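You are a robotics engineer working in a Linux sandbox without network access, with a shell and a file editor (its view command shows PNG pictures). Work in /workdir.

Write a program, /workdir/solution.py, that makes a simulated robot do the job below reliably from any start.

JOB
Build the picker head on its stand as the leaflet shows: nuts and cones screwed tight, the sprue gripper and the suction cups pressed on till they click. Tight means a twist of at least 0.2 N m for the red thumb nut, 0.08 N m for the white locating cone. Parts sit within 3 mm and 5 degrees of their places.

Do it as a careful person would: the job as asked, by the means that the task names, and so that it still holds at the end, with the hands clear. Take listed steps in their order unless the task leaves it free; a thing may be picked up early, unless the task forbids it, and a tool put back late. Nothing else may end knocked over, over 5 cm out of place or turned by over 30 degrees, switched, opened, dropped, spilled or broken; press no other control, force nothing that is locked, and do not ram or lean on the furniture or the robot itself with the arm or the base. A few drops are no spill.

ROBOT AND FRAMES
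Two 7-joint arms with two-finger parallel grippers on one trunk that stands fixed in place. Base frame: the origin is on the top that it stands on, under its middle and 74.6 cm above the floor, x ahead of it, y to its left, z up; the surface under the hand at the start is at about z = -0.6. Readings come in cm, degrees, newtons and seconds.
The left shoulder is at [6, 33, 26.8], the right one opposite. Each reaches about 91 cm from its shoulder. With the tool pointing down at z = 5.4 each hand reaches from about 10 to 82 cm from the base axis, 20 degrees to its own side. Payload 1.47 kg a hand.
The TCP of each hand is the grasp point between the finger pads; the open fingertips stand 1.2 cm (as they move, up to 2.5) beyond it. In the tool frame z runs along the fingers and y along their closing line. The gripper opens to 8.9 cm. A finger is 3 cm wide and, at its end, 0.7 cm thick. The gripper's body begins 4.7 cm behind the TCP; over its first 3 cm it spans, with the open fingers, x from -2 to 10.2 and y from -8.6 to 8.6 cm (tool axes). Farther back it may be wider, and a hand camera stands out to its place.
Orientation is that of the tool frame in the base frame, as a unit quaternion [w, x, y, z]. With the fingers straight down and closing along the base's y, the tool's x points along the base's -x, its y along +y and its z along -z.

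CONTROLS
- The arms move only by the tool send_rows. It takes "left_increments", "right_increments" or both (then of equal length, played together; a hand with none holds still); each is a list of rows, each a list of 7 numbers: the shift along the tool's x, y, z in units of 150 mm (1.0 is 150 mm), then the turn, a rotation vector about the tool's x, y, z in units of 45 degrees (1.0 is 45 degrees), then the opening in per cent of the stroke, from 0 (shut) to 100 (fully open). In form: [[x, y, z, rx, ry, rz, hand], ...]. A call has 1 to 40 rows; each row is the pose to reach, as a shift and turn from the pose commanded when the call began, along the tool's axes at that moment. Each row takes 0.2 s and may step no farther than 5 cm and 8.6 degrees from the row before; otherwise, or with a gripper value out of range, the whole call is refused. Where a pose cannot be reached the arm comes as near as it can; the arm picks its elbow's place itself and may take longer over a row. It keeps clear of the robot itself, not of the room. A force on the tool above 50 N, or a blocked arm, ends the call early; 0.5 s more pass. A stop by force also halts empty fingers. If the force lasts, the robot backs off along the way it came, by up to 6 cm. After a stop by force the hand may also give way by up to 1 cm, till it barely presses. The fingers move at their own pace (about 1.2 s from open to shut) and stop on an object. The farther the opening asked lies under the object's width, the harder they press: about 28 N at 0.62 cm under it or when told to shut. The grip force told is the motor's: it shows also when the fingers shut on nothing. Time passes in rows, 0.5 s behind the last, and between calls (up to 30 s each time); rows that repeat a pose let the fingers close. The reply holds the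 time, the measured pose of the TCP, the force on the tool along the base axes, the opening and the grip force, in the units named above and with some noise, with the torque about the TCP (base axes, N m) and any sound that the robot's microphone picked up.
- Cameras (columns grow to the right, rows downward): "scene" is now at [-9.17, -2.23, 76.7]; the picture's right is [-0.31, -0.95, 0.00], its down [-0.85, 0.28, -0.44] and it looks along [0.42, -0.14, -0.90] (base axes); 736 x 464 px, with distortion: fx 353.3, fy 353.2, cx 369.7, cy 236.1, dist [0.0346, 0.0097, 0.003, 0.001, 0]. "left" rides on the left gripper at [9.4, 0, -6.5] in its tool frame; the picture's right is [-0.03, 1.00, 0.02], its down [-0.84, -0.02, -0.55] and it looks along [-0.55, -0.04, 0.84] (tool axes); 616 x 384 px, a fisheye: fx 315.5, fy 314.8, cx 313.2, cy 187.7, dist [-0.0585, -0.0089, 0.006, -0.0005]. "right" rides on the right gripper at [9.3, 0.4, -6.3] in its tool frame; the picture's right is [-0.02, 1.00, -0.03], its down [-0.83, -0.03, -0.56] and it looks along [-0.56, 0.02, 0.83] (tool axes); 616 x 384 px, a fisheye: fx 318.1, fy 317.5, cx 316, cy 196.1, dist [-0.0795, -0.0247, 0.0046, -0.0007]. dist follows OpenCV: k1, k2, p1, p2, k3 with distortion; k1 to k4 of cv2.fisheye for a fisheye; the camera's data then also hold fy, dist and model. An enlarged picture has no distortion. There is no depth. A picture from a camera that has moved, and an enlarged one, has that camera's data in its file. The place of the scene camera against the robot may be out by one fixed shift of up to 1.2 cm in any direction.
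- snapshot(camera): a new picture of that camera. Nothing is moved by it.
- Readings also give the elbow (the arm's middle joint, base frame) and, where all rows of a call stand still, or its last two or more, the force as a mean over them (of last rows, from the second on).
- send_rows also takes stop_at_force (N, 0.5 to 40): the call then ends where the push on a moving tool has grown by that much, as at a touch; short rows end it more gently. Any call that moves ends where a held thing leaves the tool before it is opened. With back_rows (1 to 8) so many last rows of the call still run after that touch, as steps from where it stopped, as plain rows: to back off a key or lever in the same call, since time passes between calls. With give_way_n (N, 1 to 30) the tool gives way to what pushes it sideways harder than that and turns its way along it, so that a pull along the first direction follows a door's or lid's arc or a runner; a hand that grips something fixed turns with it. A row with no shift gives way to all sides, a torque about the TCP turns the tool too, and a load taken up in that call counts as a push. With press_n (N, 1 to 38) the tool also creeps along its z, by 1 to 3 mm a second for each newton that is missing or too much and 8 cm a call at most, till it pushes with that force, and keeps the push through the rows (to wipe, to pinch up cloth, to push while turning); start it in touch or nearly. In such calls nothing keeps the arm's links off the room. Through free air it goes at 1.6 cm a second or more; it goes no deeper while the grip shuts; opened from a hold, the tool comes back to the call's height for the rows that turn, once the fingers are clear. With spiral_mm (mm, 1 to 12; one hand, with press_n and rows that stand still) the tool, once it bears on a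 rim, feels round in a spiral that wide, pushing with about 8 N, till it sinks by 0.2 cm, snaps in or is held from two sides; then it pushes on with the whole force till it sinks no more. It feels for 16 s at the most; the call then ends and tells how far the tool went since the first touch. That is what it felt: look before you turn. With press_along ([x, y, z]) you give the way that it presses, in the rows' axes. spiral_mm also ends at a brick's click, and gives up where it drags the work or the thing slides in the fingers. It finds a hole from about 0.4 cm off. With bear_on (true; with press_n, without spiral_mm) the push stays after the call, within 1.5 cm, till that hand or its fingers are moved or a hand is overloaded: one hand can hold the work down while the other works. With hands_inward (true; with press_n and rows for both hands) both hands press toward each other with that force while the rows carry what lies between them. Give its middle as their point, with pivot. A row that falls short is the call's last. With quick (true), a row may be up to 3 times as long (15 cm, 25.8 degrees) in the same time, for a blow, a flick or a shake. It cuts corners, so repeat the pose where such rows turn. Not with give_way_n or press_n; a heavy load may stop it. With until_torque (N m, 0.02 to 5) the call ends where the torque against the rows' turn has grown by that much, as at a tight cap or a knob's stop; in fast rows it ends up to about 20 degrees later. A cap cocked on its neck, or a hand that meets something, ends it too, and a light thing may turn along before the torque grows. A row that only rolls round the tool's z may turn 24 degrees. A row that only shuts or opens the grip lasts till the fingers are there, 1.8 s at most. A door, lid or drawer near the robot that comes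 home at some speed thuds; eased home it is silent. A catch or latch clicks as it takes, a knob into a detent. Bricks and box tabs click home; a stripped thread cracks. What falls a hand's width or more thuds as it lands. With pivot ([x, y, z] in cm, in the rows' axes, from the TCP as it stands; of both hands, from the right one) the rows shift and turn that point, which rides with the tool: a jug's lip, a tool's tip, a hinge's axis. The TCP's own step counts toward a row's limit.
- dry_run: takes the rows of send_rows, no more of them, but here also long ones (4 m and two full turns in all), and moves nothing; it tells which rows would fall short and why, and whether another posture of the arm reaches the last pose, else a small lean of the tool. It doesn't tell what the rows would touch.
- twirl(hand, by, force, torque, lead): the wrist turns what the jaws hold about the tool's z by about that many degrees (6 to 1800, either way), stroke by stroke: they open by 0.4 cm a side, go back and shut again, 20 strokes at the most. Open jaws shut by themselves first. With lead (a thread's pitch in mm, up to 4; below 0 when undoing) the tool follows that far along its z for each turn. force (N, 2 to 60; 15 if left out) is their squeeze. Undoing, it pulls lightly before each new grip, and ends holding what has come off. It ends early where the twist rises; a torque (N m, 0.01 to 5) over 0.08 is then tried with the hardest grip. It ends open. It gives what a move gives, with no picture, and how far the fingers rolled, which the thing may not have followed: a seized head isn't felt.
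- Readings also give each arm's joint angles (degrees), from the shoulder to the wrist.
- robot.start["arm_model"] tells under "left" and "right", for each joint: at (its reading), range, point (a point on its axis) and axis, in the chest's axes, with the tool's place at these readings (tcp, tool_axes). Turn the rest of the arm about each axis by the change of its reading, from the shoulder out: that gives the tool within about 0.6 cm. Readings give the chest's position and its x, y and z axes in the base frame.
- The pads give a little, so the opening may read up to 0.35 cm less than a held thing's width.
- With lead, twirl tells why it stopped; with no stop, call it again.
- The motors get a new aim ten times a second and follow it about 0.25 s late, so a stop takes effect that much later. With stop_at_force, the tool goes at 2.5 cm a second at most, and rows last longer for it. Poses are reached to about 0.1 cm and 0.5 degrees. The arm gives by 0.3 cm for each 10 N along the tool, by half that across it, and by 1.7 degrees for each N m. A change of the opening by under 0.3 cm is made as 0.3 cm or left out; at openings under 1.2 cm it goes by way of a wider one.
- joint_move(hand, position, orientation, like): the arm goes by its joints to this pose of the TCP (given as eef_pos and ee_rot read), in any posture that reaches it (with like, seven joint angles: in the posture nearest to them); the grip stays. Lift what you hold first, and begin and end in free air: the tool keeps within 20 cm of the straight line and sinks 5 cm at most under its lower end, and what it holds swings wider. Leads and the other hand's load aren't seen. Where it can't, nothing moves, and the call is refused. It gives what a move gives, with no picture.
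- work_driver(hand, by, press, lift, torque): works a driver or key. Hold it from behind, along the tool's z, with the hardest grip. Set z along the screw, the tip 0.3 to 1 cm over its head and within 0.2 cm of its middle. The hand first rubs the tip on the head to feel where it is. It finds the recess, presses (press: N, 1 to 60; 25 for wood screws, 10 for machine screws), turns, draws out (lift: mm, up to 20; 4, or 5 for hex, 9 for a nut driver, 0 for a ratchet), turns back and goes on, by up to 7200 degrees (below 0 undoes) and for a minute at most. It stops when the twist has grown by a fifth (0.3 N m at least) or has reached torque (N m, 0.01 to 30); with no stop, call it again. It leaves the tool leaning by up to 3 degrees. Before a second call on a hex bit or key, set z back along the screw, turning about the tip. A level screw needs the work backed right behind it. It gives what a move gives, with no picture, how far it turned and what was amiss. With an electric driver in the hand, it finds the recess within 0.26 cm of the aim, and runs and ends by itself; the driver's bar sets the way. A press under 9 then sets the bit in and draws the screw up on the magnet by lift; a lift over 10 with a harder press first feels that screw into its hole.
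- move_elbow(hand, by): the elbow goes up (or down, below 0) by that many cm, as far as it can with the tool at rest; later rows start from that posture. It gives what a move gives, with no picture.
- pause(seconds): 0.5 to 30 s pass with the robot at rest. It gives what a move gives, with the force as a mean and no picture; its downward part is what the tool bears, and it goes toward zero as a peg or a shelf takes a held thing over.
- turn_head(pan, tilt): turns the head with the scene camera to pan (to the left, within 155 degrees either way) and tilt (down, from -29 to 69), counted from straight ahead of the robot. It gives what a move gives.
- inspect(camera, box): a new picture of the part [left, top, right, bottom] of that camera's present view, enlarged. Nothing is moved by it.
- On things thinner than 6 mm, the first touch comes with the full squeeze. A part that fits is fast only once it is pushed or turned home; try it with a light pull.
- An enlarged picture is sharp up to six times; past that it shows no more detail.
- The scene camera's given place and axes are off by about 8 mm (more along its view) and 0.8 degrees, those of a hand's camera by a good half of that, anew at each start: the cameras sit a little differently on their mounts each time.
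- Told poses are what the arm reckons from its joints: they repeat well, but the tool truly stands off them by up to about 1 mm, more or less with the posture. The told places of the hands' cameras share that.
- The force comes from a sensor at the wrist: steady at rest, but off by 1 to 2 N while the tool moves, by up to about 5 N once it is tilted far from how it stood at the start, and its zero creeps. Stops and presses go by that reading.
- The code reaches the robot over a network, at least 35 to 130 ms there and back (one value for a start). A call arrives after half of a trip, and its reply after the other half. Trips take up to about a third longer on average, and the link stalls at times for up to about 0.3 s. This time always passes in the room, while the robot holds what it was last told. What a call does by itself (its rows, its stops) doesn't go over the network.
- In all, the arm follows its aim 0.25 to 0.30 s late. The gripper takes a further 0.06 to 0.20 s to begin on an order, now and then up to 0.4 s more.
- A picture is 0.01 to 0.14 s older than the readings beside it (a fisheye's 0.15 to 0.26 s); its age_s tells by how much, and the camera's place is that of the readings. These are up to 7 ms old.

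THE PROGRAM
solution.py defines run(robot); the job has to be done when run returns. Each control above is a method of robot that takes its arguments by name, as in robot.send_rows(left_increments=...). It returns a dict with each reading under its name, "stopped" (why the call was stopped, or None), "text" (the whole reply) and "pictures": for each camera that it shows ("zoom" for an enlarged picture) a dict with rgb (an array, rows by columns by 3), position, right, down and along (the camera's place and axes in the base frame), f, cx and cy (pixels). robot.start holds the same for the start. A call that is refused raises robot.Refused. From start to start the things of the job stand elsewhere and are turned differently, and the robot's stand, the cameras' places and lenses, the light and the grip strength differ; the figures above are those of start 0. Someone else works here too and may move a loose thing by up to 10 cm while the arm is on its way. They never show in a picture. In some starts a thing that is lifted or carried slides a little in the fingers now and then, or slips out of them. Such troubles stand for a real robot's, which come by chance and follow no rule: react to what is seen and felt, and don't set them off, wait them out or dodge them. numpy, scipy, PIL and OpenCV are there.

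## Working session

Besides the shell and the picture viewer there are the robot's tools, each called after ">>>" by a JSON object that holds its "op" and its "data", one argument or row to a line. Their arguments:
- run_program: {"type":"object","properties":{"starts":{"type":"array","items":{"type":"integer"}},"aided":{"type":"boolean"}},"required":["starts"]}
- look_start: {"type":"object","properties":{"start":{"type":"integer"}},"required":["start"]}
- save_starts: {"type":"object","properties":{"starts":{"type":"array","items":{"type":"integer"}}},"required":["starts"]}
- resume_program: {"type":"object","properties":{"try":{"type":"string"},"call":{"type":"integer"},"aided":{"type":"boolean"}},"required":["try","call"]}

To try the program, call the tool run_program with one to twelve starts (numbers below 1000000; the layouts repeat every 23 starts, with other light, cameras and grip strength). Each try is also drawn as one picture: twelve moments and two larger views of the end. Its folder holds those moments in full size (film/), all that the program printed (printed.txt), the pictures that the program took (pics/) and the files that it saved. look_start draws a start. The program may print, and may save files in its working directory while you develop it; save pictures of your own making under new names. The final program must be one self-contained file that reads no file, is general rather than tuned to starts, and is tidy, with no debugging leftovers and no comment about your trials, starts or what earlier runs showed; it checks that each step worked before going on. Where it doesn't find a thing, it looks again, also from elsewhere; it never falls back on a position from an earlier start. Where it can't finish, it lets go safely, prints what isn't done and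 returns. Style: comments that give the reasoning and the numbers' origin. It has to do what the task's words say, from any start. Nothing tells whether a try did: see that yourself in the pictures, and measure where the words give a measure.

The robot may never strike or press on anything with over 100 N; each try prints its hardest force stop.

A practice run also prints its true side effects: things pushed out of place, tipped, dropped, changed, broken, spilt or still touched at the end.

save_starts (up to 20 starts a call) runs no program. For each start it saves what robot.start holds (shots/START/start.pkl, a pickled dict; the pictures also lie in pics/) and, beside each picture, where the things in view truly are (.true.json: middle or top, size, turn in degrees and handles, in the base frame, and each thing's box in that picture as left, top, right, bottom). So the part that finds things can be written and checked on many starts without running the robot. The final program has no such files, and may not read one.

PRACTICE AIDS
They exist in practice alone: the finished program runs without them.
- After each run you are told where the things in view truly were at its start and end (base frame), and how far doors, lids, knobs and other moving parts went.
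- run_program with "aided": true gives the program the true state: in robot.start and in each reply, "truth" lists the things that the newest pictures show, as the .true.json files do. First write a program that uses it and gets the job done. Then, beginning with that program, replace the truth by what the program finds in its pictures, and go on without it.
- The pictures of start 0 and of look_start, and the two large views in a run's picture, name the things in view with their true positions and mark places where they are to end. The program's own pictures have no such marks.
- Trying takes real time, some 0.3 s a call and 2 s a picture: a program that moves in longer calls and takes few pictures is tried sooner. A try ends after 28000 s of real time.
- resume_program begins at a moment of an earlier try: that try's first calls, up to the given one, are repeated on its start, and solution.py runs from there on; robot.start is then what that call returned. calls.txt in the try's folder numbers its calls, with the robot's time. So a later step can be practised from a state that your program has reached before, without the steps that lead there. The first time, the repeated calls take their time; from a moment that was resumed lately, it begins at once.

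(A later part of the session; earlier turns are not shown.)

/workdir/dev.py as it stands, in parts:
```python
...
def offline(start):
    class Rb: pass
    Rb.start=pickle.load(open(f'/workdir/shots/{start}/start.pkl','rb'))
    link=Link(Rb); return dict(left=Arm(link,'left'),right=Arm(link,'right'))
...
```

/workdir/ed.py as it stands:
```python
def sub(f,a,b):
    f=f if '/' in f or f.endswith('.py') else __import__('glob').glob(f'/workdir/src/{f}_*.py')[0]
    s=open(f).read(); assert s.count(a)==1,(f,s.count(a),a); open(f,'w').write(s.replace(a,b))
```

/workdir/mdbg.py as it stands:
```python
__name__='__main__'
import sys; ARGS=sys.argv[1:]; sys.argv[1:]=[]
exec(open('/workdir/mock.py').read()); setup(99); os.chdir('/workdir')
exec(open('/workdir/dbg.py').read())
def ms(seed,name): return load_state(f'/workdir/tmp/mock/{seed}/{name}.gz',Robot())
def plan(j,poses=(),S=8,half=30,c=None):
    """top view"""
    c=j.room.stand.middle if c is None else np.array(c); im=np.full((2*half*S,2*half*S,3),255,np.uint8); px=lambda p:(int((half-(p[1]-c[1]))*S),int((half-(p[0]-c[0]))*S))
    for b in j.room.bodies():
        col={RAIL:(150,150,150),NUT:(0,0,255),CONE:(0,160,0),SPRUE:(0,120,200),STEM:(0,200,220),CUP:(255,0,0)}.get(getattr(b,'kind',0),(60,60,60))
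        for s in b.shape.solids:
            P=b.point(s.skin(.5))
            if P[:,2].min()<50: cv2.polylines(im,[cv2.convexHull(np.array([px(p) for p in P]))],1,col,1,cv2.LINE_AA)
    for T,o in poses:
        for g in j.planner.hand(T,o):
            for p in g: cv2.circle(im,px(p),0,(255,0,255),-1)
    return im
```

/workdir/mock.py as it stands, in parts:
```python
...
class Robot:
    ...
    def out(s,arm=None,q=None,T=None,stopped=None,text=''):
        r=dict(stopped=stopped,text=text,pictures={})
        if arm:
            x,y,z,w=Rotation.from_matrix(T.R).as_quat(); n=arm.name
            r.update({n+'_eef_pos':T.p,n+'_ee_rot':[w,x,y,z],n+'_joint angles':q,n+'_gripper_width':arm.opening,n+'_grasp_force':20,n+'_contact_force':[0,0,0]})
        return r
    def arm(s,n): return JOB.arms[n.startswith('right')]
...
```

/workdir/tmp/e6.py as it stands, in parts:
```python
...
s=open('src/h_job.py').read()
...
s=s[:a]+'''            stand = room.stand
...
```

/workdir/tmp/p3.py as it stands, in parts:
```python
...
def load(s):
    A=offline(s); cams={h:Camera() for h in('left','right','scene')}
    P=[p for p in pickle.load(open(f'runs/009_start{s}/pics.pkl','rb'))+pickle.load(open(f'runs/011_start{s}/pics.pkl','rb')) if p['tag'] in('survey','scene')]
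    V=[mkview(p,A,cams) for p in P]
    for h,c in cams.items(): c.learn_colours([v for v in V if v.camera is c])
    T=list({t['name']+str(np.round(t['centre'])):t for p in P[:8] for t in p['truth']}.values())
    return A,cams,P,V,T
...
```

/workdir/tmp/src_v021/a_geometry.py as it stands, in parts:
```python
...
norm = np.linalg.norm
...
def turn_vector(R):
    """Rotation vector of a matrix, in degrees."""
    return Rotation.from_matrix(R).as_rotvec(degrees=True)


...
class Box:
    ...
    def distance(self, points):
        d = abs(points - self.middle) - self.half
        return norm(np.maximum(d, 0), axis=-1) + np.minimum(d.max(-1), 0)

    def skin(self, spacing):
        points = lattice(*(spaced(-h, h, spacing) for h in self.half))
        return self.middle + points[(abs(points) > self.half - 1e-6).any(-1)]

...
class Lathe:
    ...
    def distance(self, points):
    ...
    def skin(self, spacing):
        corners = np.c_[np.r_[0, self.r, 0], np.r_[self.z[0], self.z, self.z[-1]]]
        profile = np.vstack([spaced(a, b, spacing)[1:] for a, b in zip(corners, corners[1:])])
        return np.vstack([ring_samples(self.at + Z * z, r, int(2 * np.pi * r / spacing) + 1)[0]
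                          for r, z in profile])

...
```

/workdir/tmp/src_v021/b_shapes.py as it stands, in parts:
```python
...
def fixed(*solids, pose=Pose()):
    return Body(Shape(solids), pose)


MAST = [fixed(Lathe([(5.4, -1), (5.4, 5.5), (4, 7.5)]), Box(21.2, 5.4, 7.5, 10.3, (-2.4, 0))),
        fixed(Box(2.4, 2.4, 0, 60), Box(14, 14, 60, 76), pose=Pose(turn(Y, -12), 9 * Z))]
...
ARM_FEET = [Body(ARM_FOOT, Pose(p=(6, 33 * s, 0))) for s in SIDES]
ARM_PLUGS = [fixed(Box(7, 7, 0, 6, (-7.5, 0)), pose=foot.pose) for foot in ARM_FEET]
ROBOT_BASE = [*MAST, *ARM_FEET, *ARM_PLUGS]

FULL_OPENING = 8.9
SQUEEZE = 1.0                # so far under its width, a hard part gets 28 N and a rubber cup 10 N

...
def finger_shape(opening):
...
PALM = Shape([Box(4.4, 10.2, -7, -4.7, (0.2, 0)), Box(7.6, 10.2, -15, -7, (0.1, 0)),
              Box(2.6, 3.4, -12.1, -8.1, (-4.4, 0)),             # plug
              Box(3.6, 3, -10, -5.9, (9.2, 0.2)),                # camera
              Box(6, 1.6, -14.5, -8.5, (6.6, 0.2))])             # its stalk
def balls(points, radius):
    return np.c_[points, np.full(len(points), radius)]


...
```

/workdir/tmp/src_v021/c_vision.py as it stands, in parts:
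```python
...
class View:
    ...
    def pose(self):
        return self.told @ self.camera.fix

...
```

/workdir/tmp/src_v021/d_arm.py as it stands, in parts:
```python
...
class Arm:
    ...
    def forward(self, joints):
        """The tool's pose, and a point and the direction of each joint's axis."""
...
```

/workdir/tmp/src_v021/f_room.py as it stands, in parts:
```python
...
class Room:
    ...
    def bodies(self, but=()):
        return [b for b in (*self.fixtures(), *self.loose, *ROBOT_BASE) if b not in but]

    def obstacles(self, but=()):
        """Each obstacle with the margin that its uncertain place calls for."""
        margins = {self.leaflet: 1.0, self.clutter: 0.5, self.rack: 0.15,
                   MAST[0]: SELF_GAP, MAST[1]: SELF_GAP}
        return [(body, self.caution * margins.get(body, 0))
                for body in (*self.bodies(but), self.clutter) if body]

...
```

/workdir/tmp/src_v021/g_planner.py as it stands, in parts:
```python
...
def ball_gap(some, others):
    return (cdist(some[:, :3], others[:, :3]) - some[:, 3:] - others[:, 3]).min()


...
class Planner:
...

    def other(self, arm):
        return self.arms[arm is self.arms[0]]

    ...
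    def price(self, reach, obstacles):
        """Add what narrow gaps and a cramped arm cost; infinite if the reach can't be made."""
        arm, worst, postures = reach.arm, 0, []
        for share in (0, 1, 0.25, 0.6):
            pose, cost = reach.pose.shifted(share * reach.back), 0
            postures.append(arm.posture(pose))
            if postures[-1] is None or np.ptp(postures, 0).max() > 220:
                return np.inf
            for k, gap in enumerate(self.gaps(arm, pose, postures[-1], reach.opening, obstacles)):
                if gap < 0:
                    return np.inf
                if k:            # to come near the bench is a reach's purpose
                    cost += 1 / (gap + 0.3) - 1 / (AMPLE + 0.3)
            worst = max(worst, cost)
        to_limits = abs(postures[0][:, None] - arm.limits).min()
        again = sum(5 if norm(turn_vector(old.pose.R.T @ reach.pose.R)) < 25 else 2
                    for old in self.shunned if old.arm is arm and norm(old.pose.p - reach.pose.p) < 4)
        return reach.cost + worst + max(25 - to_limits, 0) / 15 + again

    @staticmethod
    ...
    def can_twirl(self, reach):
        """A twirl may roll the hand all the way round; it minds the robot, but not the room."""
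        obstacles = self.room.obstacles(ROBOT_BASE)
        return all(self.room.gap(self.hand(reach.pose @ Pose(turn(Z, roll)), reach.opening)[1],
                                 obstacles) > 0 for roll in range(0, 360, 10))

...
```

```bash
cd /workdir && cat > tmp/u2.py <<'E'
exec(open('/workdir/mdbg.py').read())
import re
def records(run):
    f=open(run+'/rec.pkl','rb')
    while True:
        try: yield pickle.load(f)
        except EOFError: return
A=offline(0); OK=[]; BAD=[]
for run in sorted(glob.glob('runs/01[5-9]_*')+glob.glob('runs/02[01]_*')):
    rd={}; n=-1
    for c,a,r in records(run):
        if isinstance(r,str):
            if c=='joint_move': h=a['hand']; BAD.append((run,n,'jm',h,np.array(rd[h+'_joint angles']),np.array(a['like']),np.array(rd[('left' if h=='right' else 'right')+'_joint angles']),rd[h+'_gripper_width'],r))
            continue
        n+=1; rd={**rd,**r}
        h=a.get('hand') or ('left' if 'left_increments' in a else 'right' if 'right_increments' in a else None)
        if not h: continue
        o='left' if h=='right' else 'right'
        if "robot's body" in r['text'] or 'other arm' in r['text']: BAD.append((run,n,c,h,np.array(rd[h+'_joint angles']),a.get(h+'_increments'),np.array(rd[o+'_joint angles']),rd[h+'_gripper_width'],[l for l in r['text'].split('\n') if 'short' in l or 'body' in l]))
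        elif c!='dry_run': OK.append((run,n,c,h,np.array(rd[h+'_joint angles']),np.array(rd[o+'_joint angles']),rd[h+'_gripper_width']))
pickle.dump((OK,BAD),open('tmp/selfcol.pkl','wb')); print(len(OK),len(BAD))
for b in BAD:
    if b[2]!='jm': print(b[0][5:],b[1],b[2],b[3],str(b[-1])[:190])
E
time python3 tmp/u2.py | grep -v "021_start29 7[1-9]" | cut -c1-230
```

```text
23305 97
015_start2 365 send_rows right ['right hand out of reach, approached as far as the arm can: row 1 (row 1: the arm would meet the other arm; short by 0.4 cm and 0.0 degrees)']
015_start2 366 send_rows right ['right hand out of reach, approached as far as the arm can: row 1 (row 1: the arm would meet the other arm; short by 1.0 cm and 0.0 degrees)']
015_start2 367 send_rows right ['right hand out of reach, approached as far as the arm can: row 1 (row 1: the arm would meet the other arm; short by 1.0 cm and 0.0 degrees)']
015_start4 92 send_rows right ['right hand out of reach, approached as far as the arm can: row 11 (row 11: the arm would meet the other arm; short by 1.5 cm and 2.0 degrees)']
016_start2 537 send_rows right ['right hand out of reach, approached as far as the arm can: row 10 (row 10: the arm would meet the other arm; short by 1.3 cm and 4.0 degrees)']
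016_start2 538 send_rows right ['right hand out of reach, approached as far as the arm can: row 1 (row 1: the arm would meet the other arm; short by 0.7 cm and 2.0 degrees)']
016_start2 813 send_rows left []
016_start4 92 send_rows right ['right hand out of reach, approached as far as the arm can: row 11 (row 11: the arm would meet the other arm; short by 1.4 cm and 2.0 degrees)']
016_start6 67 send_rows left ['left hand out of reach, approached as far as the arm can: row 6 (row 6: the arm would meet the other arm; short by 1.1 cm and 3.0 degrees)']
016_start6 68 send_rows left ['left hand out of reach, approached as far as the arm can: row 1 (row 1: the arm would meet the other arm; short by 1.6 cm and 3.0 degrees)']
016_start6 70 send_rows left ['left hand out of reach, approached as far as the arm can: row 6 (row 6: the arm would meet the other arm; short by 2.1 cm and 0.0 degrees)']
016_start6 72 send_rows left ['left hand out of reach, approached as far as the arm can: row 3 (row 3: the arm would meet the other arm; short by 1.4 cm and 2.0 degrees)']
016_start6 74 send_rows left ['left hand out of reach, approached as far as the arm can: row 5 (row 5: the arm would meet the other arm; short by 1.3 cm and 7.0 degrees)']
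016_start6 75 send_rows left ['left hand out of reach, approached as far as the arm can: row 1 (row 1: the arm would meet the other arm; short by 1.2 cm and 5.0 degrees)']
016_start6 77 send_rows right ['right hand out of reach, approached as far as the arm can: row 3 (row 3: the arm would meet the other arm; short by 1.5 cm and 3.0 degrees)']
017_start0 91 send_rows right ['right hand out of reach, approached as far as the arm can: row 12 (row 12: the arm would meet the other arm; short by 1.5 cm and 2.0 degrees)']
017_start5 94 send_rows right ['right hand out of reach, approached as far as the arm can: row 12 (row 12: the arm would meet the other arm; short by 1.0 cm and 2.0 degrees)']
017_start5 807 send_rows right ['right hand out of reach, approached as far as the arm can: row 12 (row 12: the arm would meet the other arm; short by 0.8 cm and 1.0 degrees)']
017_start8 338 send_rows left ['left hand out of reach, approached as far as the arm can: row 3 (row 3: the arm would meet the other arm; short by 1.8 cm and 0.0 degrees)']
017_start9 410 send_rows left ['left hand out of reach, approached as far as the arm can: row 6 (row 6: the arm would meet the other arm; short by 2.1 cm and 2.0 degrees)']
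018_start0 91 send_rows right ['right hand out of reach, approached as far as the arm can: row 12 (row 12: the arm would meet the other arm; short by 1.5 cm and 2.0 degrees)']
018_start5 94 send_rows right ['right hand out of reach, approached as far as the arm can: row 12 (row 12: the arm would meet the other arm; short by 1.2 cm and 2.0 degrees)']
018_start5 319 send_rows left ['left hand out of reach, approached as far as the arm can: row 11 (row 11: the arm would meet the other arm; short by 1.2 cm and 2.0 degrees)']
020_start2 299 send_rows right ["right hand out of reach, approached as far as the arm can: row 2 (row 2: the arm would meet the robot's body; short by 0.3 cm and 0.0 degrees)"]
021_start23 93 send_rows right ['right hand out of reach, approached as far as the arm can: row 12 (row 12: the arm would meet the other arm; short by 2.2 cm and 3.0 degrees)']
021_start29 703 dry_run left ["left hand would fall short: row 2, 3 (row 2: the arm would meet the robot's body; short by 0.6 cm and 0.0 degrees; no clear posture reaches the last pose from here; it does with the tool t
021_start29 706 dry_run left ["left hand would fall short: row 3 (row 3: the arm would meet the robot's body; short by 2.5 cm and 0.0 degrees; no clear posture reaches the last pose from here; it does with the tool turn
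021_start29 708 dry_run left ["left hand would fall short: row 3 (row 3: the arm would meet the robot's body; short by 2.6 cm and 0.0 degrees; no clear posture reaches the last pose from here; it does with the tool turn
021_start31 112 dry_run left ["left hand would fall short: row 1, 2, 3 (row 1: the arm would meet the robot's body; short by 2.2 cm and 0.0 degrees; another posture of the arm reaches the last pose)"]
021_start31 122 send_rows right ["right hand out of reach, approached as far as the arm can: row 8 (row 8: the arm would meet the robot's body; short by 0.8 cm and 2.0 degrees)"]
021_start31 123 dry_run right ["right hand would fall short: row 1, 2, 3 (row 1: the arm would meet the robot's body; short by 2.3 cm and 0.0 degrees; another posture of the arm reaches the last pose)"]
real	0m7.579s
user	0m1.270s
sys	0m1.273s
```

```bash
cd /workdir && cat > tmp/u3.py <<'E'
exec(open('/workdir/mdbg.py').read())
A=offline(0); OK,BAD=pickle.load(open('tmp/selfcol.pkl','rb'))
PS=PALM.skin(1.2)
def groups(arm,q,w):
    T=arm.forward(q)[0]; g=arm.balls(q); f=np.vstack([s.skin(1.2) for s in finger_shape(min(w,8.9)).solids])
    return dict(col=g[0],up=g[1],fore=g[2],wrist=g[3],palm=balls(T(PS),0),fing=balls(T(f),0))
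def pairs(h,q,qo,w):
    a=A[h]; o=A['left' if h=='right' else 'right']; G=groups(a,q,w); O=groups(o,qo,6); out={}
    for n in('up','fore','wrist','palm','fing'):
        for m in O: out[n+'-o.'+m]=ball_gap(G[n],O[m])
        for k,b in enumerate(MAST): out[f'{n}-mast{k}']=(b.distance(G[n][:,:3],12)-G[n][:,3]).min()
        if n in('wrist','palm','fing'):
            for m in('col','up'): out[f'{n}-{m}']=ball_gap(G[n],G[m])
    return out
if ARGS==['bad']:
  for run,n,c,h,q,x,qo,w,t in BAD:
    if c=='jm' and 'no way' in t: q=x
    if c=='dry_run' and 'start29' in run and n>708: continue
    P=pairs(h,q,qo,w); print(run[5:].replace('_start','/'),n,c[:3],h[0],'body' if 'body' in str(t) else 'arm' if 'other arm' in str(t) else '',*[f'{k}:{v:.1f}' for k,v in sorted(P.items(),key=lambda x:x[1])[:3] if v<4.5])
if ARGS==['ok']:
  import collections; D=collections.defaultdict(list); seen=set()
  for run,n,c,h,q,qo,w in OK:
    key=(h,*(q/2).round(),*(qo/5).round())
    if key in seen: continue
    seen.add(key)
    for k,v in pairs(h,q,qo,w).items():
        if v<4: D[k].append(round(v,1))
  for k,v in D.items(): print(k,len(v),*sorted(v)[:10])
E
(python3 tmp/u3.py ok > tmp/ok.txt &  python3 tmp/u3.py bad | awk 'NR%1==0' | grep -v "^01[56].* jm" ; wait); cat tmp/ok.txt
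```

```text
015/2 365 sen r arm wrist-o.up:0.6 fore-mast1:2.9 wrist-mast1:3.1
015/2 366 sen r arm wrist-o.up:0.6 fore-mast1:2.8 wrist-mast1:3.0
015/2 367 sen r arm wrist-o.up:0.6 fore-mast1:2.8 wrist-mast1:3.0
015/4 92 sen r arm fing-o.fore:1.8 palm-o.fore:1.8 palm-o.wrist:2.4
016/2 537 sen r arm palm-o.fore:-0.5 fing-o.fore:4.0
016/2 538 sen r arm palm-o.fore:-0.6 fing-o.fore:3.9
016/2 813 sen l  up-o.palm:-0.2 up-o.wrist:-0.0 up-o.fing:4.1
016/4 92 sen r arm fing-o.fore:1.8 palm-o.fore:1.8 palm-o.wrist:2.5
016/6 67 sen l arm palm-o.wrist:-1.3 fing-o.wrist:0.3 fing-o.palm:0.8
016/6 68 sen l arm palm-o.wrist:-1.3 fing-o.wrist:0.2 fing-o.palm:0.7
016/6 70 sen l arm palm-o.wrist:-1.2 fing-o.wrist:3.4 fing-o.palm:3.7
016/6 72 sen l arm fing-o.wrist:-0.1 palm-o.wrist:0.4
016/6 74 sen l arm fing-o.wrist:0.4 palm-o.wrist:2.6
016/6 75 sen l arm fing-o.wrist:0.5 palm-o.wrist:2.6
016/6 77 sen r arm wrist-o.palm:0.5 wrist-o.fing:0.6
017/0 90 jm r  palm-o.fore:1.8 palm-o.wrist:2.6 fing-o.fore:2.8
017/0 91 sen r arm palm-o.fore:2.8 palm-o.wrist:2.8 fing-o.wrist:3.1
017/0 423 jm r 
017/5 93 jm r  palm-o.wrist:2.3 palm-o.fore:2.4 fing-o.wrist:2.9
017/5 94 sen r arm palm-o.wrist:2.6 fing-o.wrist:2.9 palm-o.fore:3.2
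017/5 806 jm r  palm-o.wrist:1.6 fing-o.wrist:4.0 palm-o.fore:4.5
017/5 807 sen r arm palm-o.wrist:1.5 fing-o.wrist:3.8
017/7 980 jm r 
017/8 145 jm l  palm-o.col:2.3 fing-o.col:3.2 palm-o.up:3.5
017/8 338 sen l arm palm-o.up:0.9 palm-o.col:2.1
017/9 409 jm l  fing-o.col:1.8 fing-o.up:3.5 palm-o.up:3.7
017/9 410 sen l arm fing-o.col:1.8 palm-o.up:3.8
017/9 410 jm l 
017/9 411 jm l 
017/9 512 jm r 
018/0 90 jm r  palm-o.fore:1.6 palm-o.wrist:2.5 fing-o.fore:2.6
018/0 91 sen r arm palm-o.fore:2.5 palm-o.wrist:2.6 fing-o.wrist:3.0
018/5 93 jm r  palm-o.fore:2.3 palm-o.wrist:2.7 fing-o.wrist:2.9
018/5 94 sen r arm fing-o.wrist:2.8 palm-o.wrist:2.9 palm-o.fore:3.0
018/5 318 jm l  wrist-o.up:1.3 palm-o.col:1.9 palm-o.up:3.0
018/5 319 sen l arm wrist-o.up:1.5 palm-o.up:3.0 palm-o.col:3.5
019/10 376 jm r  wrist-mast1:3.4
019/10 446 jm r  wrist-o.up:3.0 wrist-o.col:4.0
019/11 460 jm r 
019/26 121 jm l 
019/26 619 jm l  wrist-o.up:0.7 palm-o.up:1.1 fing-o.up:4.0
019/30 435 jm l 
019/4 332 jm l 
020/2 299 sen r body wrist-col:2.5 wrist-up:3.5
021/23 92 jm r  palm-o.fore:1.8 palm-o.wrist:2.2 fing-o.fore:2.8
021/23 93 sen r arm palm-o.wrist:2.4 fing-o.wrist:2.8 palm-o.fore:3.1
021/27 406 jm l 
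021/27 666 jm l  fore-o.palm:1.8 wrist-o.palm:2.1 fore-o.fing:3.5
021/28 930 jm r  palm-o.wrist:1.6 fing-o.wrist:3.9 palm-o.fore:4.4
021/29 703 dry l body fing-o.col:2.1 palm-o.up:3.1 palm-o.col:3.2
021/29 706 dry l body fing-o.col:2.1 palm-o.up:3.1 fore-o.palm:3.2
021/29 708 dry l body fing-o.col:2.1 palm-o.up:3.1 fore-o.palm:3.2
021/31 110 jm l  palm-o.col:2.2 fing-o.col:3.0 palm-o.up:3.8
021/31 112 dry l body palm-o.col:2.4 fing-o.col:3.3 palm-o.up:3.9
021/31 121 jm r  fing-col:3.2 palm-col:3.7
021/31 122 sen r body fing-col:3.6 palm-col:4.1
021/31 123 dry r body fing-col:3.6 palm-col:4.1
021/31 630 jm l 
021/32 849 jm r 
wrist-mast1 64 2.1 2.1 2.1 2.2 2.3 2.3 2.4 2.4 2.5 2.5
fing-o.wrist 11 1.2 2.3 2.4 2.5 2.9 3.2 3.2 3.3 3.6 3.6
fing-mast0 120 1.1 1.4 1.5 1.5 1.6 1.6 1.7 1.8 1.8 2.0
palm-mast0 183 1.2 1.2 1.3 1.4 1.4 1.4 1.6 1.6 1.7 1.8
palm-o.up 247 -0.7 -0.7 -0.7 0.8 1.0 1.1 1.2 1.4 1.5 1.5
wrist-o.up 220 0.2 0.7 0.8 1.1 1.2 1.3 1.3 1.3 1.4 1.4
wrist-o.fore 26 2.0 2.1 2.3 2.4 2.5 2.7 2.8 2.8 2.9 2.9
up-o.wrist 47 -1.6 -1.0 -1.0 -0.3 -0.0 0.9 1.3 1.4 1.5 1.6
up-o.palm 55 -0.7 -0.2 1.0 1.2 1.3 1.6 1.7 1.7 1.8 1.8
fore-mast1 9 2.0 2.1 2.4 2.7 2.8 2.9 2.9 3.4 3.4
fing-up 5 3.0 3.3 4.0 4.0 4.0
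up-o.fing 25 1.7 2.0 2.2 2.4 2.6 2.6 2.8 2.8 2.9 2.9
palm-o.col 270 1.7 1.8 1.8 1.8 1.8 1.8 1.8 1.8 1.8 1.9
fing-o.col 91 1.4 2.0 2.0 2.1 2.1 2.1 2.1 2.1 2.3 2.4
fing-o.up 21 2.3 2.4 2.9 3.0 3.0 3.2 3.2 3.4 3.4 3.5
wrist-up 16 2.4 2.4 2.5 3.1 3.2 3.4 3.5 3.5 3.5 3.6
palm-o.fore 6 2.3 2.5 2.5 3.1 3.8 4.0
fing-o.fore 7 1.5 1.8 1.8 2.9 3.2 3.6 3.7
fing-o.fing 3 2.0 2.9 3.7
palm-mast1 23 1.7 1.8 1.9 1.9 2.6 2.6 2.7 2.7 2.7 2.8
wrist-col 9 2.5 3.1 3.5 3.8 3.8 3.9 3.9 3.9 3.9
fing-col 22 2.2 2.5 2.6 2.7 2.7 2.7 2.7 2.8 3.1 3.3
wrist-o.wrist 8 2.5 3.1 3.1 3.3 3.3 3.4 3.6 3.8
wrist-o.col 110 2.0 2.2 2.4 2.4 2.5 2.5 2.5 2.5 2.5 2.6
wrist-o.fing 8 1.6 2.8 3.2 3.2 3.2 3.5 3.6 3.8
palm-o.wrist 9 1.7 1.7 1.9 1.9 2.0 2.6 2.6 2.7 3.4
wrist-o.palm 9 1.1 2.3 3.2 3.3 3.6 3.7 3.8 3.8 3.9
fore-o.fing 22 2.8 3.0 3.2 3.2 3.3 3.3 3.4 3.4 3.4 3.6
palm-o.palm 1 3.0
fing-o.palm 3 0.4 3.5 3.8
fore-o.wrist 4 2.8 2.9 2.9 3.3
palm-o.fing 5 2.0 2.3 2.4 3.2 3.4
fore-o.palm 16 3.1 3.2 3.2 3.2 3.3 3.4 3.4 3.6 3.6 3.6
palm-col 3 2.8 3.2 3.3
palm-up 2 2.4 4.0
fore-o.up 6 2.3 2.3 2.5 3.3 3.4 3.5
fing-mast1 1 3.6
```

```bash
cd /workdir && cat > tmp/u4.py <<'E'
exec(open('/workdir/tmp/u3.py').read())
import matplotlib; matplotlib.use('Agg'); import matplotlib.pyplot as plt
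fig,ax=plt.subplots(1,2,figsize=(13,7)); seen=set()
def prof(h,q,w):
    G=groups(A[h],q,w); P=np.vstack([G['palm'],G['fing']]); r=np.hypot(P[:,0]-6,abs(P[:,1])-33); return r,P[:,2]
for k,full in enumerate((0,1)):
  seen=set()
  for run,n,c,h,q,qo,w in OK:
    key=(h,*(q/2).round())
    if key in seen: continue
    seen.add(key); T=A[h].forward(q)[0]
    if np.hypot(T.p[0]-6,abs(T.p[1])-33)>24 or T.p[2]>25: continue
    r,z=prof(h,q,8.9 if full else w); m=(r<11)&(z<26); ax[k].plot(r[m],z[m],'.',c='0.7',ms=1)
  for run,n,c,h,q,x,qo,w,t in BAD:
    if 'body' in str(t) and not('start29' in run and n>703):
        r,z=prof(h,q,8.9 if full else w); z=z-(4 if 'start29' in run else 0); m=(r<11)&(z<26); ax[k].plot(r[m],z[m],'.',ms=4,label=f'{run[5:]} {n}')
ax[0].legend(); plt.savefig('tmp/u4.png',dpi=70)
E
python3 tmp/u4.py
```

```text
Traceback (most recent call last):
  File "/workdir/tmp/u4.py", line 2, in <module>
    import matplotlib; matplotlib.use('Agg'); import matplotlib.pyplot as plt
    ^^^^^^^^^^^^^^^^^
ModuleNotFoundError: No module named 'matplotlib'
```

View /workdir/tmp/u4.png

```text
The path /workdir/tmp/u4.png does not exist. Please provide a valid path.
```

```bash
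cd /workdir && cat > tmp/u4.py <<'E'
exec(open('/workdir/tmp/u3.py').read())
def prof(h,q,w,dz=0):
    G=groups(A[h],q,w); P=np.vstack([G['palm'],G['fing']]); r=np.hypot(P[:,0]-6,abs(P[:,1])-33); z=P[:,2]-dz
    return np.array([r[(z>a)&(z<=a+2)].min(initial=19) for a in range(0,26,2)])
np.set_printoptions(precision=1)
print('z',np.arange(1,26,2))
for full in (0,1):
  seen=set(); R=[]
  for run,n,c,h,q,qo,w in OK:
    key=(h,*(q/2).round())
    if key in seen: continue
    seen.add(key); T=A[h].forward(q)[0]
    if np.hypot(T.p[0]-6,abs(T.p[1])-33)>24 or T.p[2]>25: continue
    R.append(prof(h,q,8.9 if full else w))
  print('ok',np.min(R,0))
  for run,n,c,h,q,x,qo,w,t in BAD:
    if 'body' in str(t) and not('start29' in run and n>703): print(run[5:],n,prof(h,q,8.9 if full else w,4*('start29' in run)),fmt(A[h].forward(q)[0]))
E
python3 tmp/u4.py
```

```text
z [ 1  3  5  7  9 11 13 15 17 19 21 23 25]
ok [7.9 7.7 7.6 7.3 6.9 6.8 6.4 6.3 6.3 6.8 6.8 6.8 6.8]
020_start2 299 [19.  19.  19.  19.  19.  18.3 17.2 16.1 17.6 19.  19.  19.  19. ] [32.55 -22.30 5.08]y170p35
021_start29 703 [19.  11.6 11.3  9.2  7.3  7.   6.9  8.2  8.2  8.2  8.3 19.  19. ] [16.83 -23.72 9.59]y110p-24
021_start31 112 [19.  19.  19.   8.2  8.5  9.   9.3  9.2  8.2  7.4  7.6  8.1  9.9] [16.77 -29.85 9.92]y-136p-15
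021_start31 122 [19.  19.  19.   9.9  8.4  9.1  9.4  9.6 10.   9.1  9.6 10.7 12.1] [17.65 -30.90 10.25]y149p-27
021_start31 123 [19.  19.  19.   9.9  8.4  9.1  9.4  9.6 10.   9.1  9.6 10.7 12.1] [17.65 -30.90 10.25]y149p-27
ok [7.2 6.8 6.9 6.7 6.6 6.8 5.3 4.9 4.8 5.  6.8 6.8 6.6]
020_start2 299 [19.  19.  19.  19.  19.  18.3 17.2 16.1 17.6 19.  19.  19.  19. ] [32.55 -22.30 5.08]y170p35
021_start29 703 [19.   9.2  8.6  7.6  5.3  5.   4.8  8.2  8.2  8.2  8.3 19.  19. ] [16.83 -23.72 9.59]y110p-24
021_start31 112 [19.  19.  19.  19.   8.2  8.4  8.9  9.2  8.2  7.4  7.6  8.1  9.9] [16.77 -29.85 9.92]y-136p-15
021_start31 122 [19.  19.  19.  19.   7.4  7.9  8.7  9.4 10.   9.1  9.6 10.7 12.1] [17.65 -30.90 10.25]y149p-27
021_start31 123 [19.  19.  19.  19.   7.4  7.9  8.7  9.4 10.   9.1  9.6 10.7 12.1] [17.65 -30.90 10.25]y149p-27
```

```bash
cd /workdir && cat > tmp/u4.py <<'E'
exec(open('/workdir/tmp/u3.py').read())
def pts(h,q,w,dz=0):
    G=groups(A[h],q,w); P=np.vstack([G['palm'],G['fing']])[:,:3]-[0,0,dz]; P[:,1]=abs(P[:,1])-33; P[:,0]-=6; return P
seen=set(); R=[]
for run,n,c,h,q,qo,w in OK:
    key=(h,*(q/2).round())
    if key in seen: continue
    seen.add(key); T=A[h].forward(q)[0]
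    if np.hypot(T.p[0]-6,abs(T.p[1])-33)>24 or T.p[2]>25: continue
    R.append(pts(h,q,w))
L=[(np.vstack(R),(190,190,190))]
for run,n,c,h,q,x,qo,w,t in BAD:
    if 'body' in str(t) and n in(703,112,122): L.append((pts(h,q,w,4*('start29' in run)),{703:(0,0,255),112:(0,160,0),122:(255,0,0)}[n]))
ims=[]
for z in range(0,24,3):
    im=np.full((280,280,3),255,np.uint8); px=lambda p:(int(140-p[1]*9),int(140-p[0]*9)); cv2.circle(im,(140,140),45,0); cv2.rectangle(im,px((8.2,6.5)),px((-8.2,-6.5)),0); cv2.putText(im,str(z),(130,145),0,.6,0)
    for P,c in L:
        for p in P[(P[:,2]>z)&(P[:,2]<=z+3)]: cv2.circle(im,px(p),1,c,-1)
    ims.append(im)
cv2.imwrite('tmp/u4.png',np.vstack([np.hstack(ims[:4]),np.hstack(ims[4:])]))
E
python3 tmp/u4.py
```

```text
(no output)
```

View /workdir/tmp/u4.png

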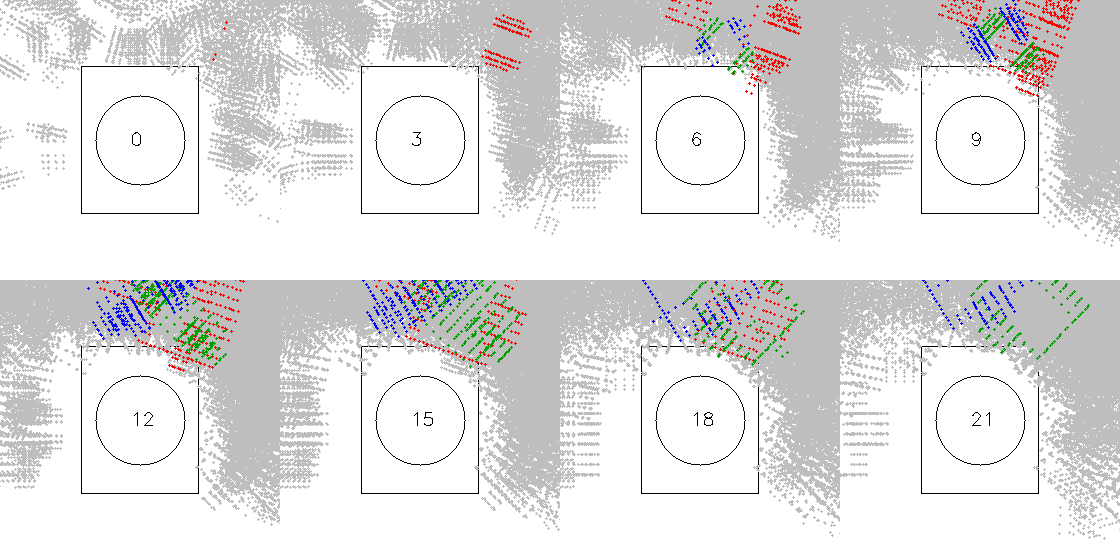

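```bash
cd /workdir && PYTHONPATH=. python3 - <<'E'
from ed import sub
sub('b','''ROBOT_BASE = [*MAST, *ARM_FEET, *ARM_PLUGS]
''','''ROBOT_BASE = [*MAST, *ARM_FEET, *ARM_PLUGS]
# The robot counts the space over its feet as its body, and lets no hand in.
BARRED = [fixed(Box(16.4, 13, 0, 9), pose=foot.pose) for foot in ARM_FEET]
''')
sub('f','''for body in (*self.bodies(but), self.clutter) if body]''','''for body in (*self.bodies(), self.clutter, *BARRED) if body and body not in but]''')
sub('g','self.room.obstacles(ROBOT_BASE)','self.room.obstacles(ROBOT_BASE + BARRED)')
sub('g','''        again = sum(5 if norm(turn_vector(old.pose.R.T @ reach.pose.R)) < 25 else 2
                    for old in self.shunned if old.arm is arm and norm(old.pose.p - reach.pose.p) < 4)
        return reach.cost + worst + max(25 - to_limits, 0) / 15 + again
''','''        return reach.cost + worst + max(25 - to_limits, 0) / 15 + 5 * self.mishaps(reach)
''')
sub('g','''    def other(self, arm):
''','''    def mishaps(self, reach):
        """How often such a reach has gone badly; one to the same place, but turned, counts less."""
        return sum(1 if norm(turn_vector(old.pose.R.T @ reach.pose.R)) < 25 else 0.4
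                   for old in self.shunned
                   if old.arm is reach.arm and norm(old.pose.p - reach.pose.p) < 4)

    def other(self, arm):
''')
E
python3 lg.py 021_start32 | cut -c1-120; python3 lg.py 021_start27 | cut -c1-120
```

```text
## 021_start32
279 TROUBLE FORCED DROP thumb nut [-7.86 -5.52 6.40]
285 ! approach TROUBLE the thumb nut left the fingers
592 TROUBLE FORCED DROP sprue gripper [28.28 -2.29 8.05]
598 ! pick TROUBLE the sprue gripper left the fingers
644 ! pick TROUBLE the sprue gripper needs another grip
655 ! pick TROUBLE the sprue gripper needs another grip
661 ! pick TROUBLE the sprue gripper needs another grip
674 ! pick TROUBLE the sprue gripper needs another grip
686 TROUBLE FORCED DROP sprue gripper [32.74 -4.96 5.26]
692 ! pick TROUBLE the sprue gripper left the fingers
780 TROUBLE FORCED DROP sprue gripper [0.08 0.01 8.12]
785 ! insert TROUBLE the sprue gripper has swung in the fingers
794 TROUBLE FORCED DROP sprue gripper [22.98 -7.20 11.14]
800 ! put_down TROUBLE the sprue gripper left the fingers
849 . REFUSED joint_move right [34.1209587128652 5.4033808548246895 10.022015441909812] the robot refused: it found no w
920 . 920 1875.4 rows R 3 [25.43 -50.12 6.77] F [0.0 -0.2 -1.1] w 0.72 0.0 STOP: the held thing left the tool
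924 ! pick TROUBLE the cup stem left the fingers
1005 . 1005 2013.3 rows R 4 [5.97 -55.33 6.52] F [0.6 -0.3 -1.5] w 0.67 0.1 STOP: the held thing left the tool
1009 ! pick TROUBLE the cup stem left the fingers
1092 TROUBLE FORCED DROP cup stem [18.73 -10.18 7.78]
1098 ! pick TROUBLE the cup stem left the fingers
1315 ! pick TROUBLE the suction cup needs another grip
fills [128, 185, 217, 262, 376, 457, 537, 909, 990, 1177, 1214, 1248, 1309, 1417, 1471] spirals 6 end 1528
## 021_start27
406 . REFUSED joint_move left [44.43720251716774 1.1297626382656087 9.85834340608492] the robot refused: it found no way
492 ! put_down TROUBLE the sprue gripper has swung in the fingers
525 ! pick TROUBLE the sprue gripper needs another grip
666 . REFUSED joint_move left [28.33300095348868 -21.9683415119859 16.90000005419868] the robot refused: it found no way
775 ! insert TROUBLE the cup stem does not go onto its seat
917 TROUBLE FORCED DROP suction cup [5.06 7.20 18.51]
918 . 918 1938.5 rows L 1 [13.25 -10.53 22.56] F [-0.1 -1.3 -0.9] w 2.96 0.1 [heard: thud]
923 ! approach TROUBLE the suction cup left the fingers
977 ! pick TROUBLE the suction cup needs another grip
1128 ! approach TROUBLE there is no clear way for the right arm
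fills [137, 188, 217, 260, 309, 390, 467, 611, 642, 685, 723, 828, 885, 1067, 1124] spirals 7 end 1214
```

```bash
cd /workdir && python3 lg.py 021_start32 636 690 | grep -v "rows\|route\|approach\|recover\|direct\|make_ready\|move_aside\|> pick\|> locate" | cut -c1-190; echo; python3 lg.py 021_start32 778 792 | cut -c1-170; echo; python3 lg.py 021_start27 474 530 | grep "moving\|locate\|measure\|TROU\|approach" | cut -c1-170
```

```text
< survey  = 8views
MAP (gripper@[29.80 11.77 0.75]/90 stem@[17.32 -50.66 1.82]/0 stem@[24.78 -36.23 1.82]/0 stem@[25.47 -50.21 1.82]/0 stem@[6.03 -54.92 1.82]/0 cup@[47.43 -46.06 0.66]/0 cup@[19.46 -0.09 0.66]
< find_leaflet  = body@[56.56 -15.58 -0.57]y88.1k1.009
 < moving gripper@[29.80 11.77 0.75]/90 = (L[29.93 11.99 2.61]y-120p-27o3.4c0.9 G(240,-27,0.0))
  ~ fit_resting gripper@[26.73 7.23 0.45]/90 moved [0.00 -0.06 0.00] [0.00 -0.00 -0.01] share 0.12
  ~ fit_resting gripper@[29.30 10.40 0.45]/90 moved [0.03 -0.02 -0.00] [0.00 -0.00 0.62] share 0.31
  ~ fit_resting gripper@[28.77 10.40 3.00]/0 moved [-0.08 -0.02 0.00] [-0.00 -0.00 0.57] share 0.16
  ~ fit_resting gripper@[28.35 9.16 0.75]/90 moved [-0.16 0.03 -0.00] [-0.00 -0.00 -3.25] share 0.50
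  ~ fit_resting gripper@[29.54 11.23 0.75]/90 moved [-0.04 -0.05 -0.00] [0.00 0.00 -0.40] share 0.63
  ~ fit_resting gripper@[29.76 11.59 0.75]/90 moved [-0.04 0.02 -0.00] [0.00 -0.00 -0.78] share 0.58
  ~ fit_resting gripper@[28.54 9.50 0.75]/90 moved [0.05 0.06 -0.00] [0.00 0.00 -0.06] share 0.57
  ~ fit_resting gripper@[29.76 11.59 0.75]/90 moved [0.02 0.06 -0.01] [0.00 -0.00 -0.06] share 0.59
  ~ fit_resting gripper@[28.53 9.50 0.75]/90 moved [0.04 0.08 -0.00] [-0.00 0.00 0.51] share 0.60
 < locate  = gripper@[28.53 9.50 0.75]/90
 ! pick TROUBLE the sprue gripper needs another grip
 < moving gripper@[28.53 9.50 0.75]/90 = (R[28.40 9.27 2.60]y60p-27o3.4c2.1 G(60,-27,0.0))
  ~ fit_resting gripper@[30.81 14.50 0.44]/90 moved [0.02 -0.06 -0.00] [-0.00 0.00 -0.34] share 0.14
  ~ fit_resting gripper@[29.18 10.96 0.44]/90 moved [-0.05 -0.05 -0.00] [0.00 0.00 0.26] share 0.14
  ~ fit_resting gripper@[29.02 10.63 2.99]/0 moved [-0.02 0.03 0.00] [-0.00 0.00 0.69] share 0.11
  ~ fit_resting gripper@[29.36 10.90 0.75]/90 moved [0.01 -0.06 0.00] [0.00 -0.00 -1.96] share 0.26
  ~ fit_resting gripper@[30.61 13.19 0.75]/90 moved [0.17 0.05 0.00] [0.00 0.00 -2.23] share 0.33
  ~ fit_resting gripper@[28.56 9.55 0.75]/90 moved [-0.07 -0.05 -0.00] [-0.00 0.00 -0.03] share 0.56
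  ~ fit_resting gripper@[29.79 11.67 0.75]/90 moved [0.03 0.05 -0.00] [-0.00 0.00 -0.31] share 0.82
  ~ fit_resting gripper@[30.08 12.16 0.75]/90 moved [-0.04 -0.13 0.00] [0.00 0.00 -1.56] share 0.55
  ~ fit_resting gripper@[28.96 10.20 0.75]/90 moved [0.03 0.06 0.00] [-0.00 -0.00 -0.42] share 0.39
 < locate  = gripper@[29.79 11.67 0.75]/90
 ! pick TROUBLE the sprue gripper needs another grip
 < moving gripper@[29.79 11.67 0.75]/90 = (R[29.92 11.89 2.60]y-120p-27o3.4c2.9 G(240,-27,0.0))
  ~ fit_resting gripper@[26.65 6.73 0.44]/90 moved [0.02 0.09 -0.00] [-0.00 0.00 1.82] share 0.21
  ~ fit_resting gripper@[29.10 10.14 0.44]/90 moved [-0.04 0.09 -0.00] [0.00 0.00 -0.01] share 0.20
  ~ fit_resting gripper@[29.06 10.61 2.99]/0 moved [-0.03 -0.06 0.00] [0.00 -0.00 1.30] share 0.23
  ~ fit_resting gripper@[27.77 7.92 0.75]/90 moved [-0.14 0.05 0.00] [-0.00 0.00 -1.67] share 0.21
  ~ fit_resting gripper@[28.83 9.89 0.75]/90 moved [-0.04 -0.04 -0.00] [0.00 0.00 0.69] share 0.28
  ~ fit_resting gripper@[29.82 11.57 0.75]/90 moved [0.03 0.01 -0.00] [-0.00 0.00 -0.21] share 0.60
  ~ fit_resting gripper@[28.59 9.47 0.75]/90 moved [-0.06 -0.08 -0.00] [-0.00 0.00 0.25] share 0.66
  ~ fit_resting gripper@[29.46 10.97 0.75]/90 moved [0.03 0.08 -0.00] [0.00 -0.00 -0.98] share 0.45
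  ~ fit_resting gripper@[28.23 8.85 0.75]/90 moved [0.01 0.10 -0.00] [-0.00 0.00 -0.66] share 0.41
 < locate  = gripper@[28.59 9.47 0.75]/90
 ! pick TROUBLE the sprue gripper needs another grip
 < moving gripper@[28.59 9.47 0.75]/90 = (L[28.46 9.25 2.60]y60p-27o3.4c4.1 G(60,-27,0.0))
  ~ fit_resting gripper@[31.69 13.66 0.44]/90 moved [0.06 0.04 0.00] [0.00 -0.00 -0.75] share 0.10
  ~ fit_resting gripper@[28.99 10.65 0.44]/90 moved [-0.00 -0.04 -0.00] [-0.00 0.00 -0.32] share 0.14
  ~ fit_resting gripper@[29.10 10.69 2.99]/0 moved [0.00 -0.08 -0.00] [0.00 0.00 -0.46] share 0.13
  ~ fit_resting gripper@[30.33 12.68 0.75]/90 moved [-0.02 -0.01 -0.00] [0.00 -0.00 -0.37] share 0.36
  ~ fit_resting gripper@[29.03 10.43 0.75]/90 moved [-0.06 -0.11 -0.00] [0.00 -0.00 -2.45] share 0.23
  ~ fit_resting gripper@[28.50 9.54 0.74]/90 moved [0.01 -0.03 -0.00] [-0.00 0.00 -0.06] share 0.50
  ~ fit_resting gripper@[29.67 11.56 0.75]/90 moved [-0.04 -0.04 -0.00] [0.00 -0.00 -0.50] share 0.80
  ~ fit_resting gripper@[29.73 11.65 0.74]/90 moved [0.00 -0.03 -0.00] [0.00 -0.00 0.03] share 0.75
  ~ fit_resting gripper@[28.49 9.53 0.74]/90 moved [0.00 -0.04 -0.00] [-0.00 0.00 0.32] share 0.52
 < locate  = gripper@[29.67 11.56 0.75]/90
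 ! pick TROUBLE the sprue gripper needs another grip
 < moving gripper@[29.67 11.56 0.75]/90 = (L[29.90 11.95 2.20]y60p62o3.4c7.3 G(60,62,0.0))
  ~ fit_resting gripper@[28.73 9.25 0.44]/90 moved [0.01 0.01 0.00] [-0.00 0.00 -0.09] share 0.26
  ~ fit_resting gripper@[29.94 11.39 0.44]/90 moved [0.05 -0.01 0.00] [-0.00 -0.00 -1.01] share 0.30
  ~ fit_resting gripper@[29.53 11.53 2.99]/0 moved [-0.10 0.07 -0.00] [0.00 -0.00 -0.04] share 0.28
  ~ fit_resting gripper@[29.76 11.58 0.74]/90 moved [-0.03 0.00 -0.00] [0.00 -0.00 -0.33] share 0.97
  ~ fit_resting gripper@[28.53 9.47 0.74]/90 moved [-0.09 0.04 -0.00] [0.00 -0.00 -3.40] share 0.62
  ~ fit_resting gripper@[29.76 11.58 0.74]/90 moved [-0.02 0.02 -0.00] [0.00 -0.00 0.12] share 0.97
  ~ fit_resting gripper@[28.53 9.46 0.74]/90 moved [-0.07 0.06 -0.00] [0.00 -0.00 -2.95] share 0.62
  ~ fit_resting gripper@[29.76 11.58 0.74]/90 moved [-0.00 0.00 -0.00] [0.00 -0.00 -0.00] share 0.97
  ~ fit_resting gripper@[28.53 9.47 0.74]/90 moved [-0.06 0.04 -0.00] [0.00 -0.00 -3.09] share 0.62
 < locate  = gripper@[29.76 11.58 0.74]/90
 TROUBLE FORCED DROP sprue gripper [32.74 -4.96 5.26]

. 780 1667.5 rows L 3 [24.17 -20.63 12.04] F [0.8 0.0 -0.8] w 2.64 25.7
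TROUBLE FORCED DROP sprue gripper [0.08 0.01 8.12]
. 781 1668.7 rows L 1 [24.16 -20.62 12.04] F [0.7 -0.2 -0.2] w 3.79 0.1
. 782 1670.1 rows L 4 [24.17 -20.61 12.03] F [0.6 -0.3 -0.2] w 3.79 0.0
. 783 1672.0 rows L 1 [24.17 -20.61 12.03] F [0.8 -0.3 -0.2] w 2.04 15.7
> measure_load L
 ~ measure_load gripper@[24.20 -20.85 10.06]/0 moved [0.03 0.02 0.00] [0.07 -0.02 0.02] share 0.29
 ~ measure_load gripper@[24.21 -20.64 9.56]/20 moved [0.04 0.01 0.02] [1.26 0.06 -0.00] share 0.53
! insert TROUBLE the sprue gripper has swung in the fingers
> recover the sprue gripper has swung in the fingers
> put_down L
< direct gripper@[24.18 -20.71 6.57]/0 (gripper@[35.11 -2.44 3.00]/0) False = (gripper@[35.11 -2.44 3.00]/0 L[35.11 -2.44 5.00]y180p0o4.1c2.1 G(180,0,0.0))
< direct gripper@[24.18 -20.71 6.57]/0 (gripper@[35.11 -2.44 3.00]/0) False = (gripper@[35.11 -2.44 3.00]/0 L[35.11 -2.44 5.00]y30p0o4.1c2.1 G(30,0,0.0))
< direct gripper@[24.18 -20.71 6.57]/0 (gripper@[35.11 -2.44 3.00]/0) False = (gripper@[35.11 -2.44 3.00]/0 L[35.11 -2.44 5.00]y60p0o4.1c2.1 G(60,0,0.0))
< direct gripper@[24.18 -20.71 6.57]/0 (gripper@[35.11 -2.44 3.00]/0) False = (gripper@[35.11 -2.44 3.00]/0 L[35.11 -2.44 5.00]y90p0o4.1c2.1 G(90,0,0.0))
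< direct gripper@[24.18 -20.71 6.57]/0 (gripper@[35.11 -2.44 3.00]/0) False = (gripper@[35.11 -2.44 3.00]/0 L[35.11 -2.44 5.00]y120p0o4.1c2.1 G(-240,0,0.0))
< direct gripper@[24.18 -20.71 6.57]/0 (gripper@[35.11 -2.44 3.00]/0) False = (gripper@[35.11 -2.44 3.00]/0 L[35.11 -2.44 5.00]y150p0o4.1c2.1 G(-210,0,0.0))
< direct gripper@[24.18 -20.71 6.57]/0 (gripper@[35.11 -2.44 3.00]/0) False = (gripper@[35.11 -2.44 3.00]/0 L[35.11 -2.44 5.00]y180p0o4.1c2.1 G(-180,0,0.0))
< direct gripper@[24.18 -20.71 6.57]/0 (gripper@[35.11 -2.44 3.00]/0) False = (gripper@[35.11 -2.44 3.00]/0 L[35.11 -2.44 5.00]y-150p0o4.1c2.1 G(-150,0,0.0))
< direct gripper@[24.18 -20.71 6.57]/0 (gripper@[35.11 -2.44 3.00]/0) False = (gripper@[35.11 -2.44 3.00]/0 L[35.11 -2.44 5.00]y-120p0o4.1c2.1 G(-120,0,0.0))
< direct gripper@[24.18 -20.71 6.57]/0 (gripper@[35.11 -2.44 3.00]/0) False = (gripper@[35.11 -2.44 3.00]/0 L[35.11 -2.44 5.00]y-90p0o4.1c2.1 G(-90,0,0.0))
< direct gripper@[24.18 -20.71 6.57]/0 (gripper@[35.11 -2.44 3.00]/0) False = (gripper@[35.11 -2.44 3.00]/0 L[35.11 -2.44 5.00]y150p0o4.1c2.1 G(150,0,0.0))
< direct gripper@[24.18 -20.71 6.57]/0 (gripper@[31.25 1.59 3.00]/0) False = (gripper@[31.25 1.59 3.00]/0 L[31.25 1.59 5.00]y-0p0o4.1c0.0 G(-0,0,0.0))
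< direct gripper@[24.18 -20.71 6.57]/0 (gripper@[31.25 1.59 3.00]/0) False = (gripper@[31.25 1.59 3.00]/0 L[31.25 1.59 5.00]y30p0o4.1c0.0 G(30,0,0.0))
> approach L[32.00 2.06 5.31]y30p20o4.1c0.3
> measure_load L
 ~ measure_load gripper@[31.27 1.64 9.92]/0 moved [0.04 0.02 -0.01] [-0.03 0.14 -0.02] share 0.39
 ~ measure_load gripper@[30.91 1.43 9.07]/11 moved [0.03 0.01 -0.02] [-0.07 0.38 -0.01] share 0.46
. 791 1683.8 rows L 1 [31.98 2.04 12.37] F [1.0 -0.3 -1.1] w 2.04 16.8
. 792 1686.5 rows L 13 {s4} [31.99 2.05 8.04] F [1.3 0.3 -0.1] w 2.04 16.6 STOP: touch

 > locate R gripper@[10.81 -42.29 0.92]/90
 < locate  = gripper@[10.79 -42.37 0.92]/90
 > approach R[21.74 5.16 2.76]y150p-35o7.9c0.0
 > measure_load R
  ~ measure_load gripper@[21.27 5.42 7.90]/90 moved [-0.03 0.02 0.01] [-0.24 -0.04 0.04] share 0.66
  ~ measure_load gripper@[21.17 5.51 7.64]/90 moved [0.01 0.02 -0.01] [1.03 1.34 0.06] share 0.80
 ! put_down TROUBLE the sprue gripper has swung in the fingers
> approach R[27.19 2.51 2.69]y-180p43o7.9c0.6
> measure_load R
 ~ measure_load gripper@[29.14 2.49 8.71]/90 moved [-0.00 0.01 -0.01] [-0.02 0.08 0.21] share 0.72
 ~ measure_load gripper@[29.04 2.49 8.63]/90 moved [0.01 0.00 0.09] [0.01 0.13 -0.08] share 0.68
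> approach L[19.97 -16.21 8.51]y85p0o3.0c4.5
 < moving gripper@[29.12 2.54 1.20]/90 = (L[29.12 2.33 3.18]y90p-27o3.2c1.3 G(90,-27,0.0))
 > approach L[29.12 2.33 3.18]y90p-27o3.2c1.3
 > locate L gripper@[29.12 2.54 1.20]/90
 < locate  = gripper@[28.52 2.64 1.20]/90
 ! pick TROUBLE the sprue gripper needs another grip
 < moving gripper@[28.52 2.64 1.20]/90 = (R[28.52 2.08 3.18]y90p-27o3.2c3.8 G(90,-27,-0.36))
 > approach R[28.52 2.08 3.18]y90p-27o3.2c3.8
```

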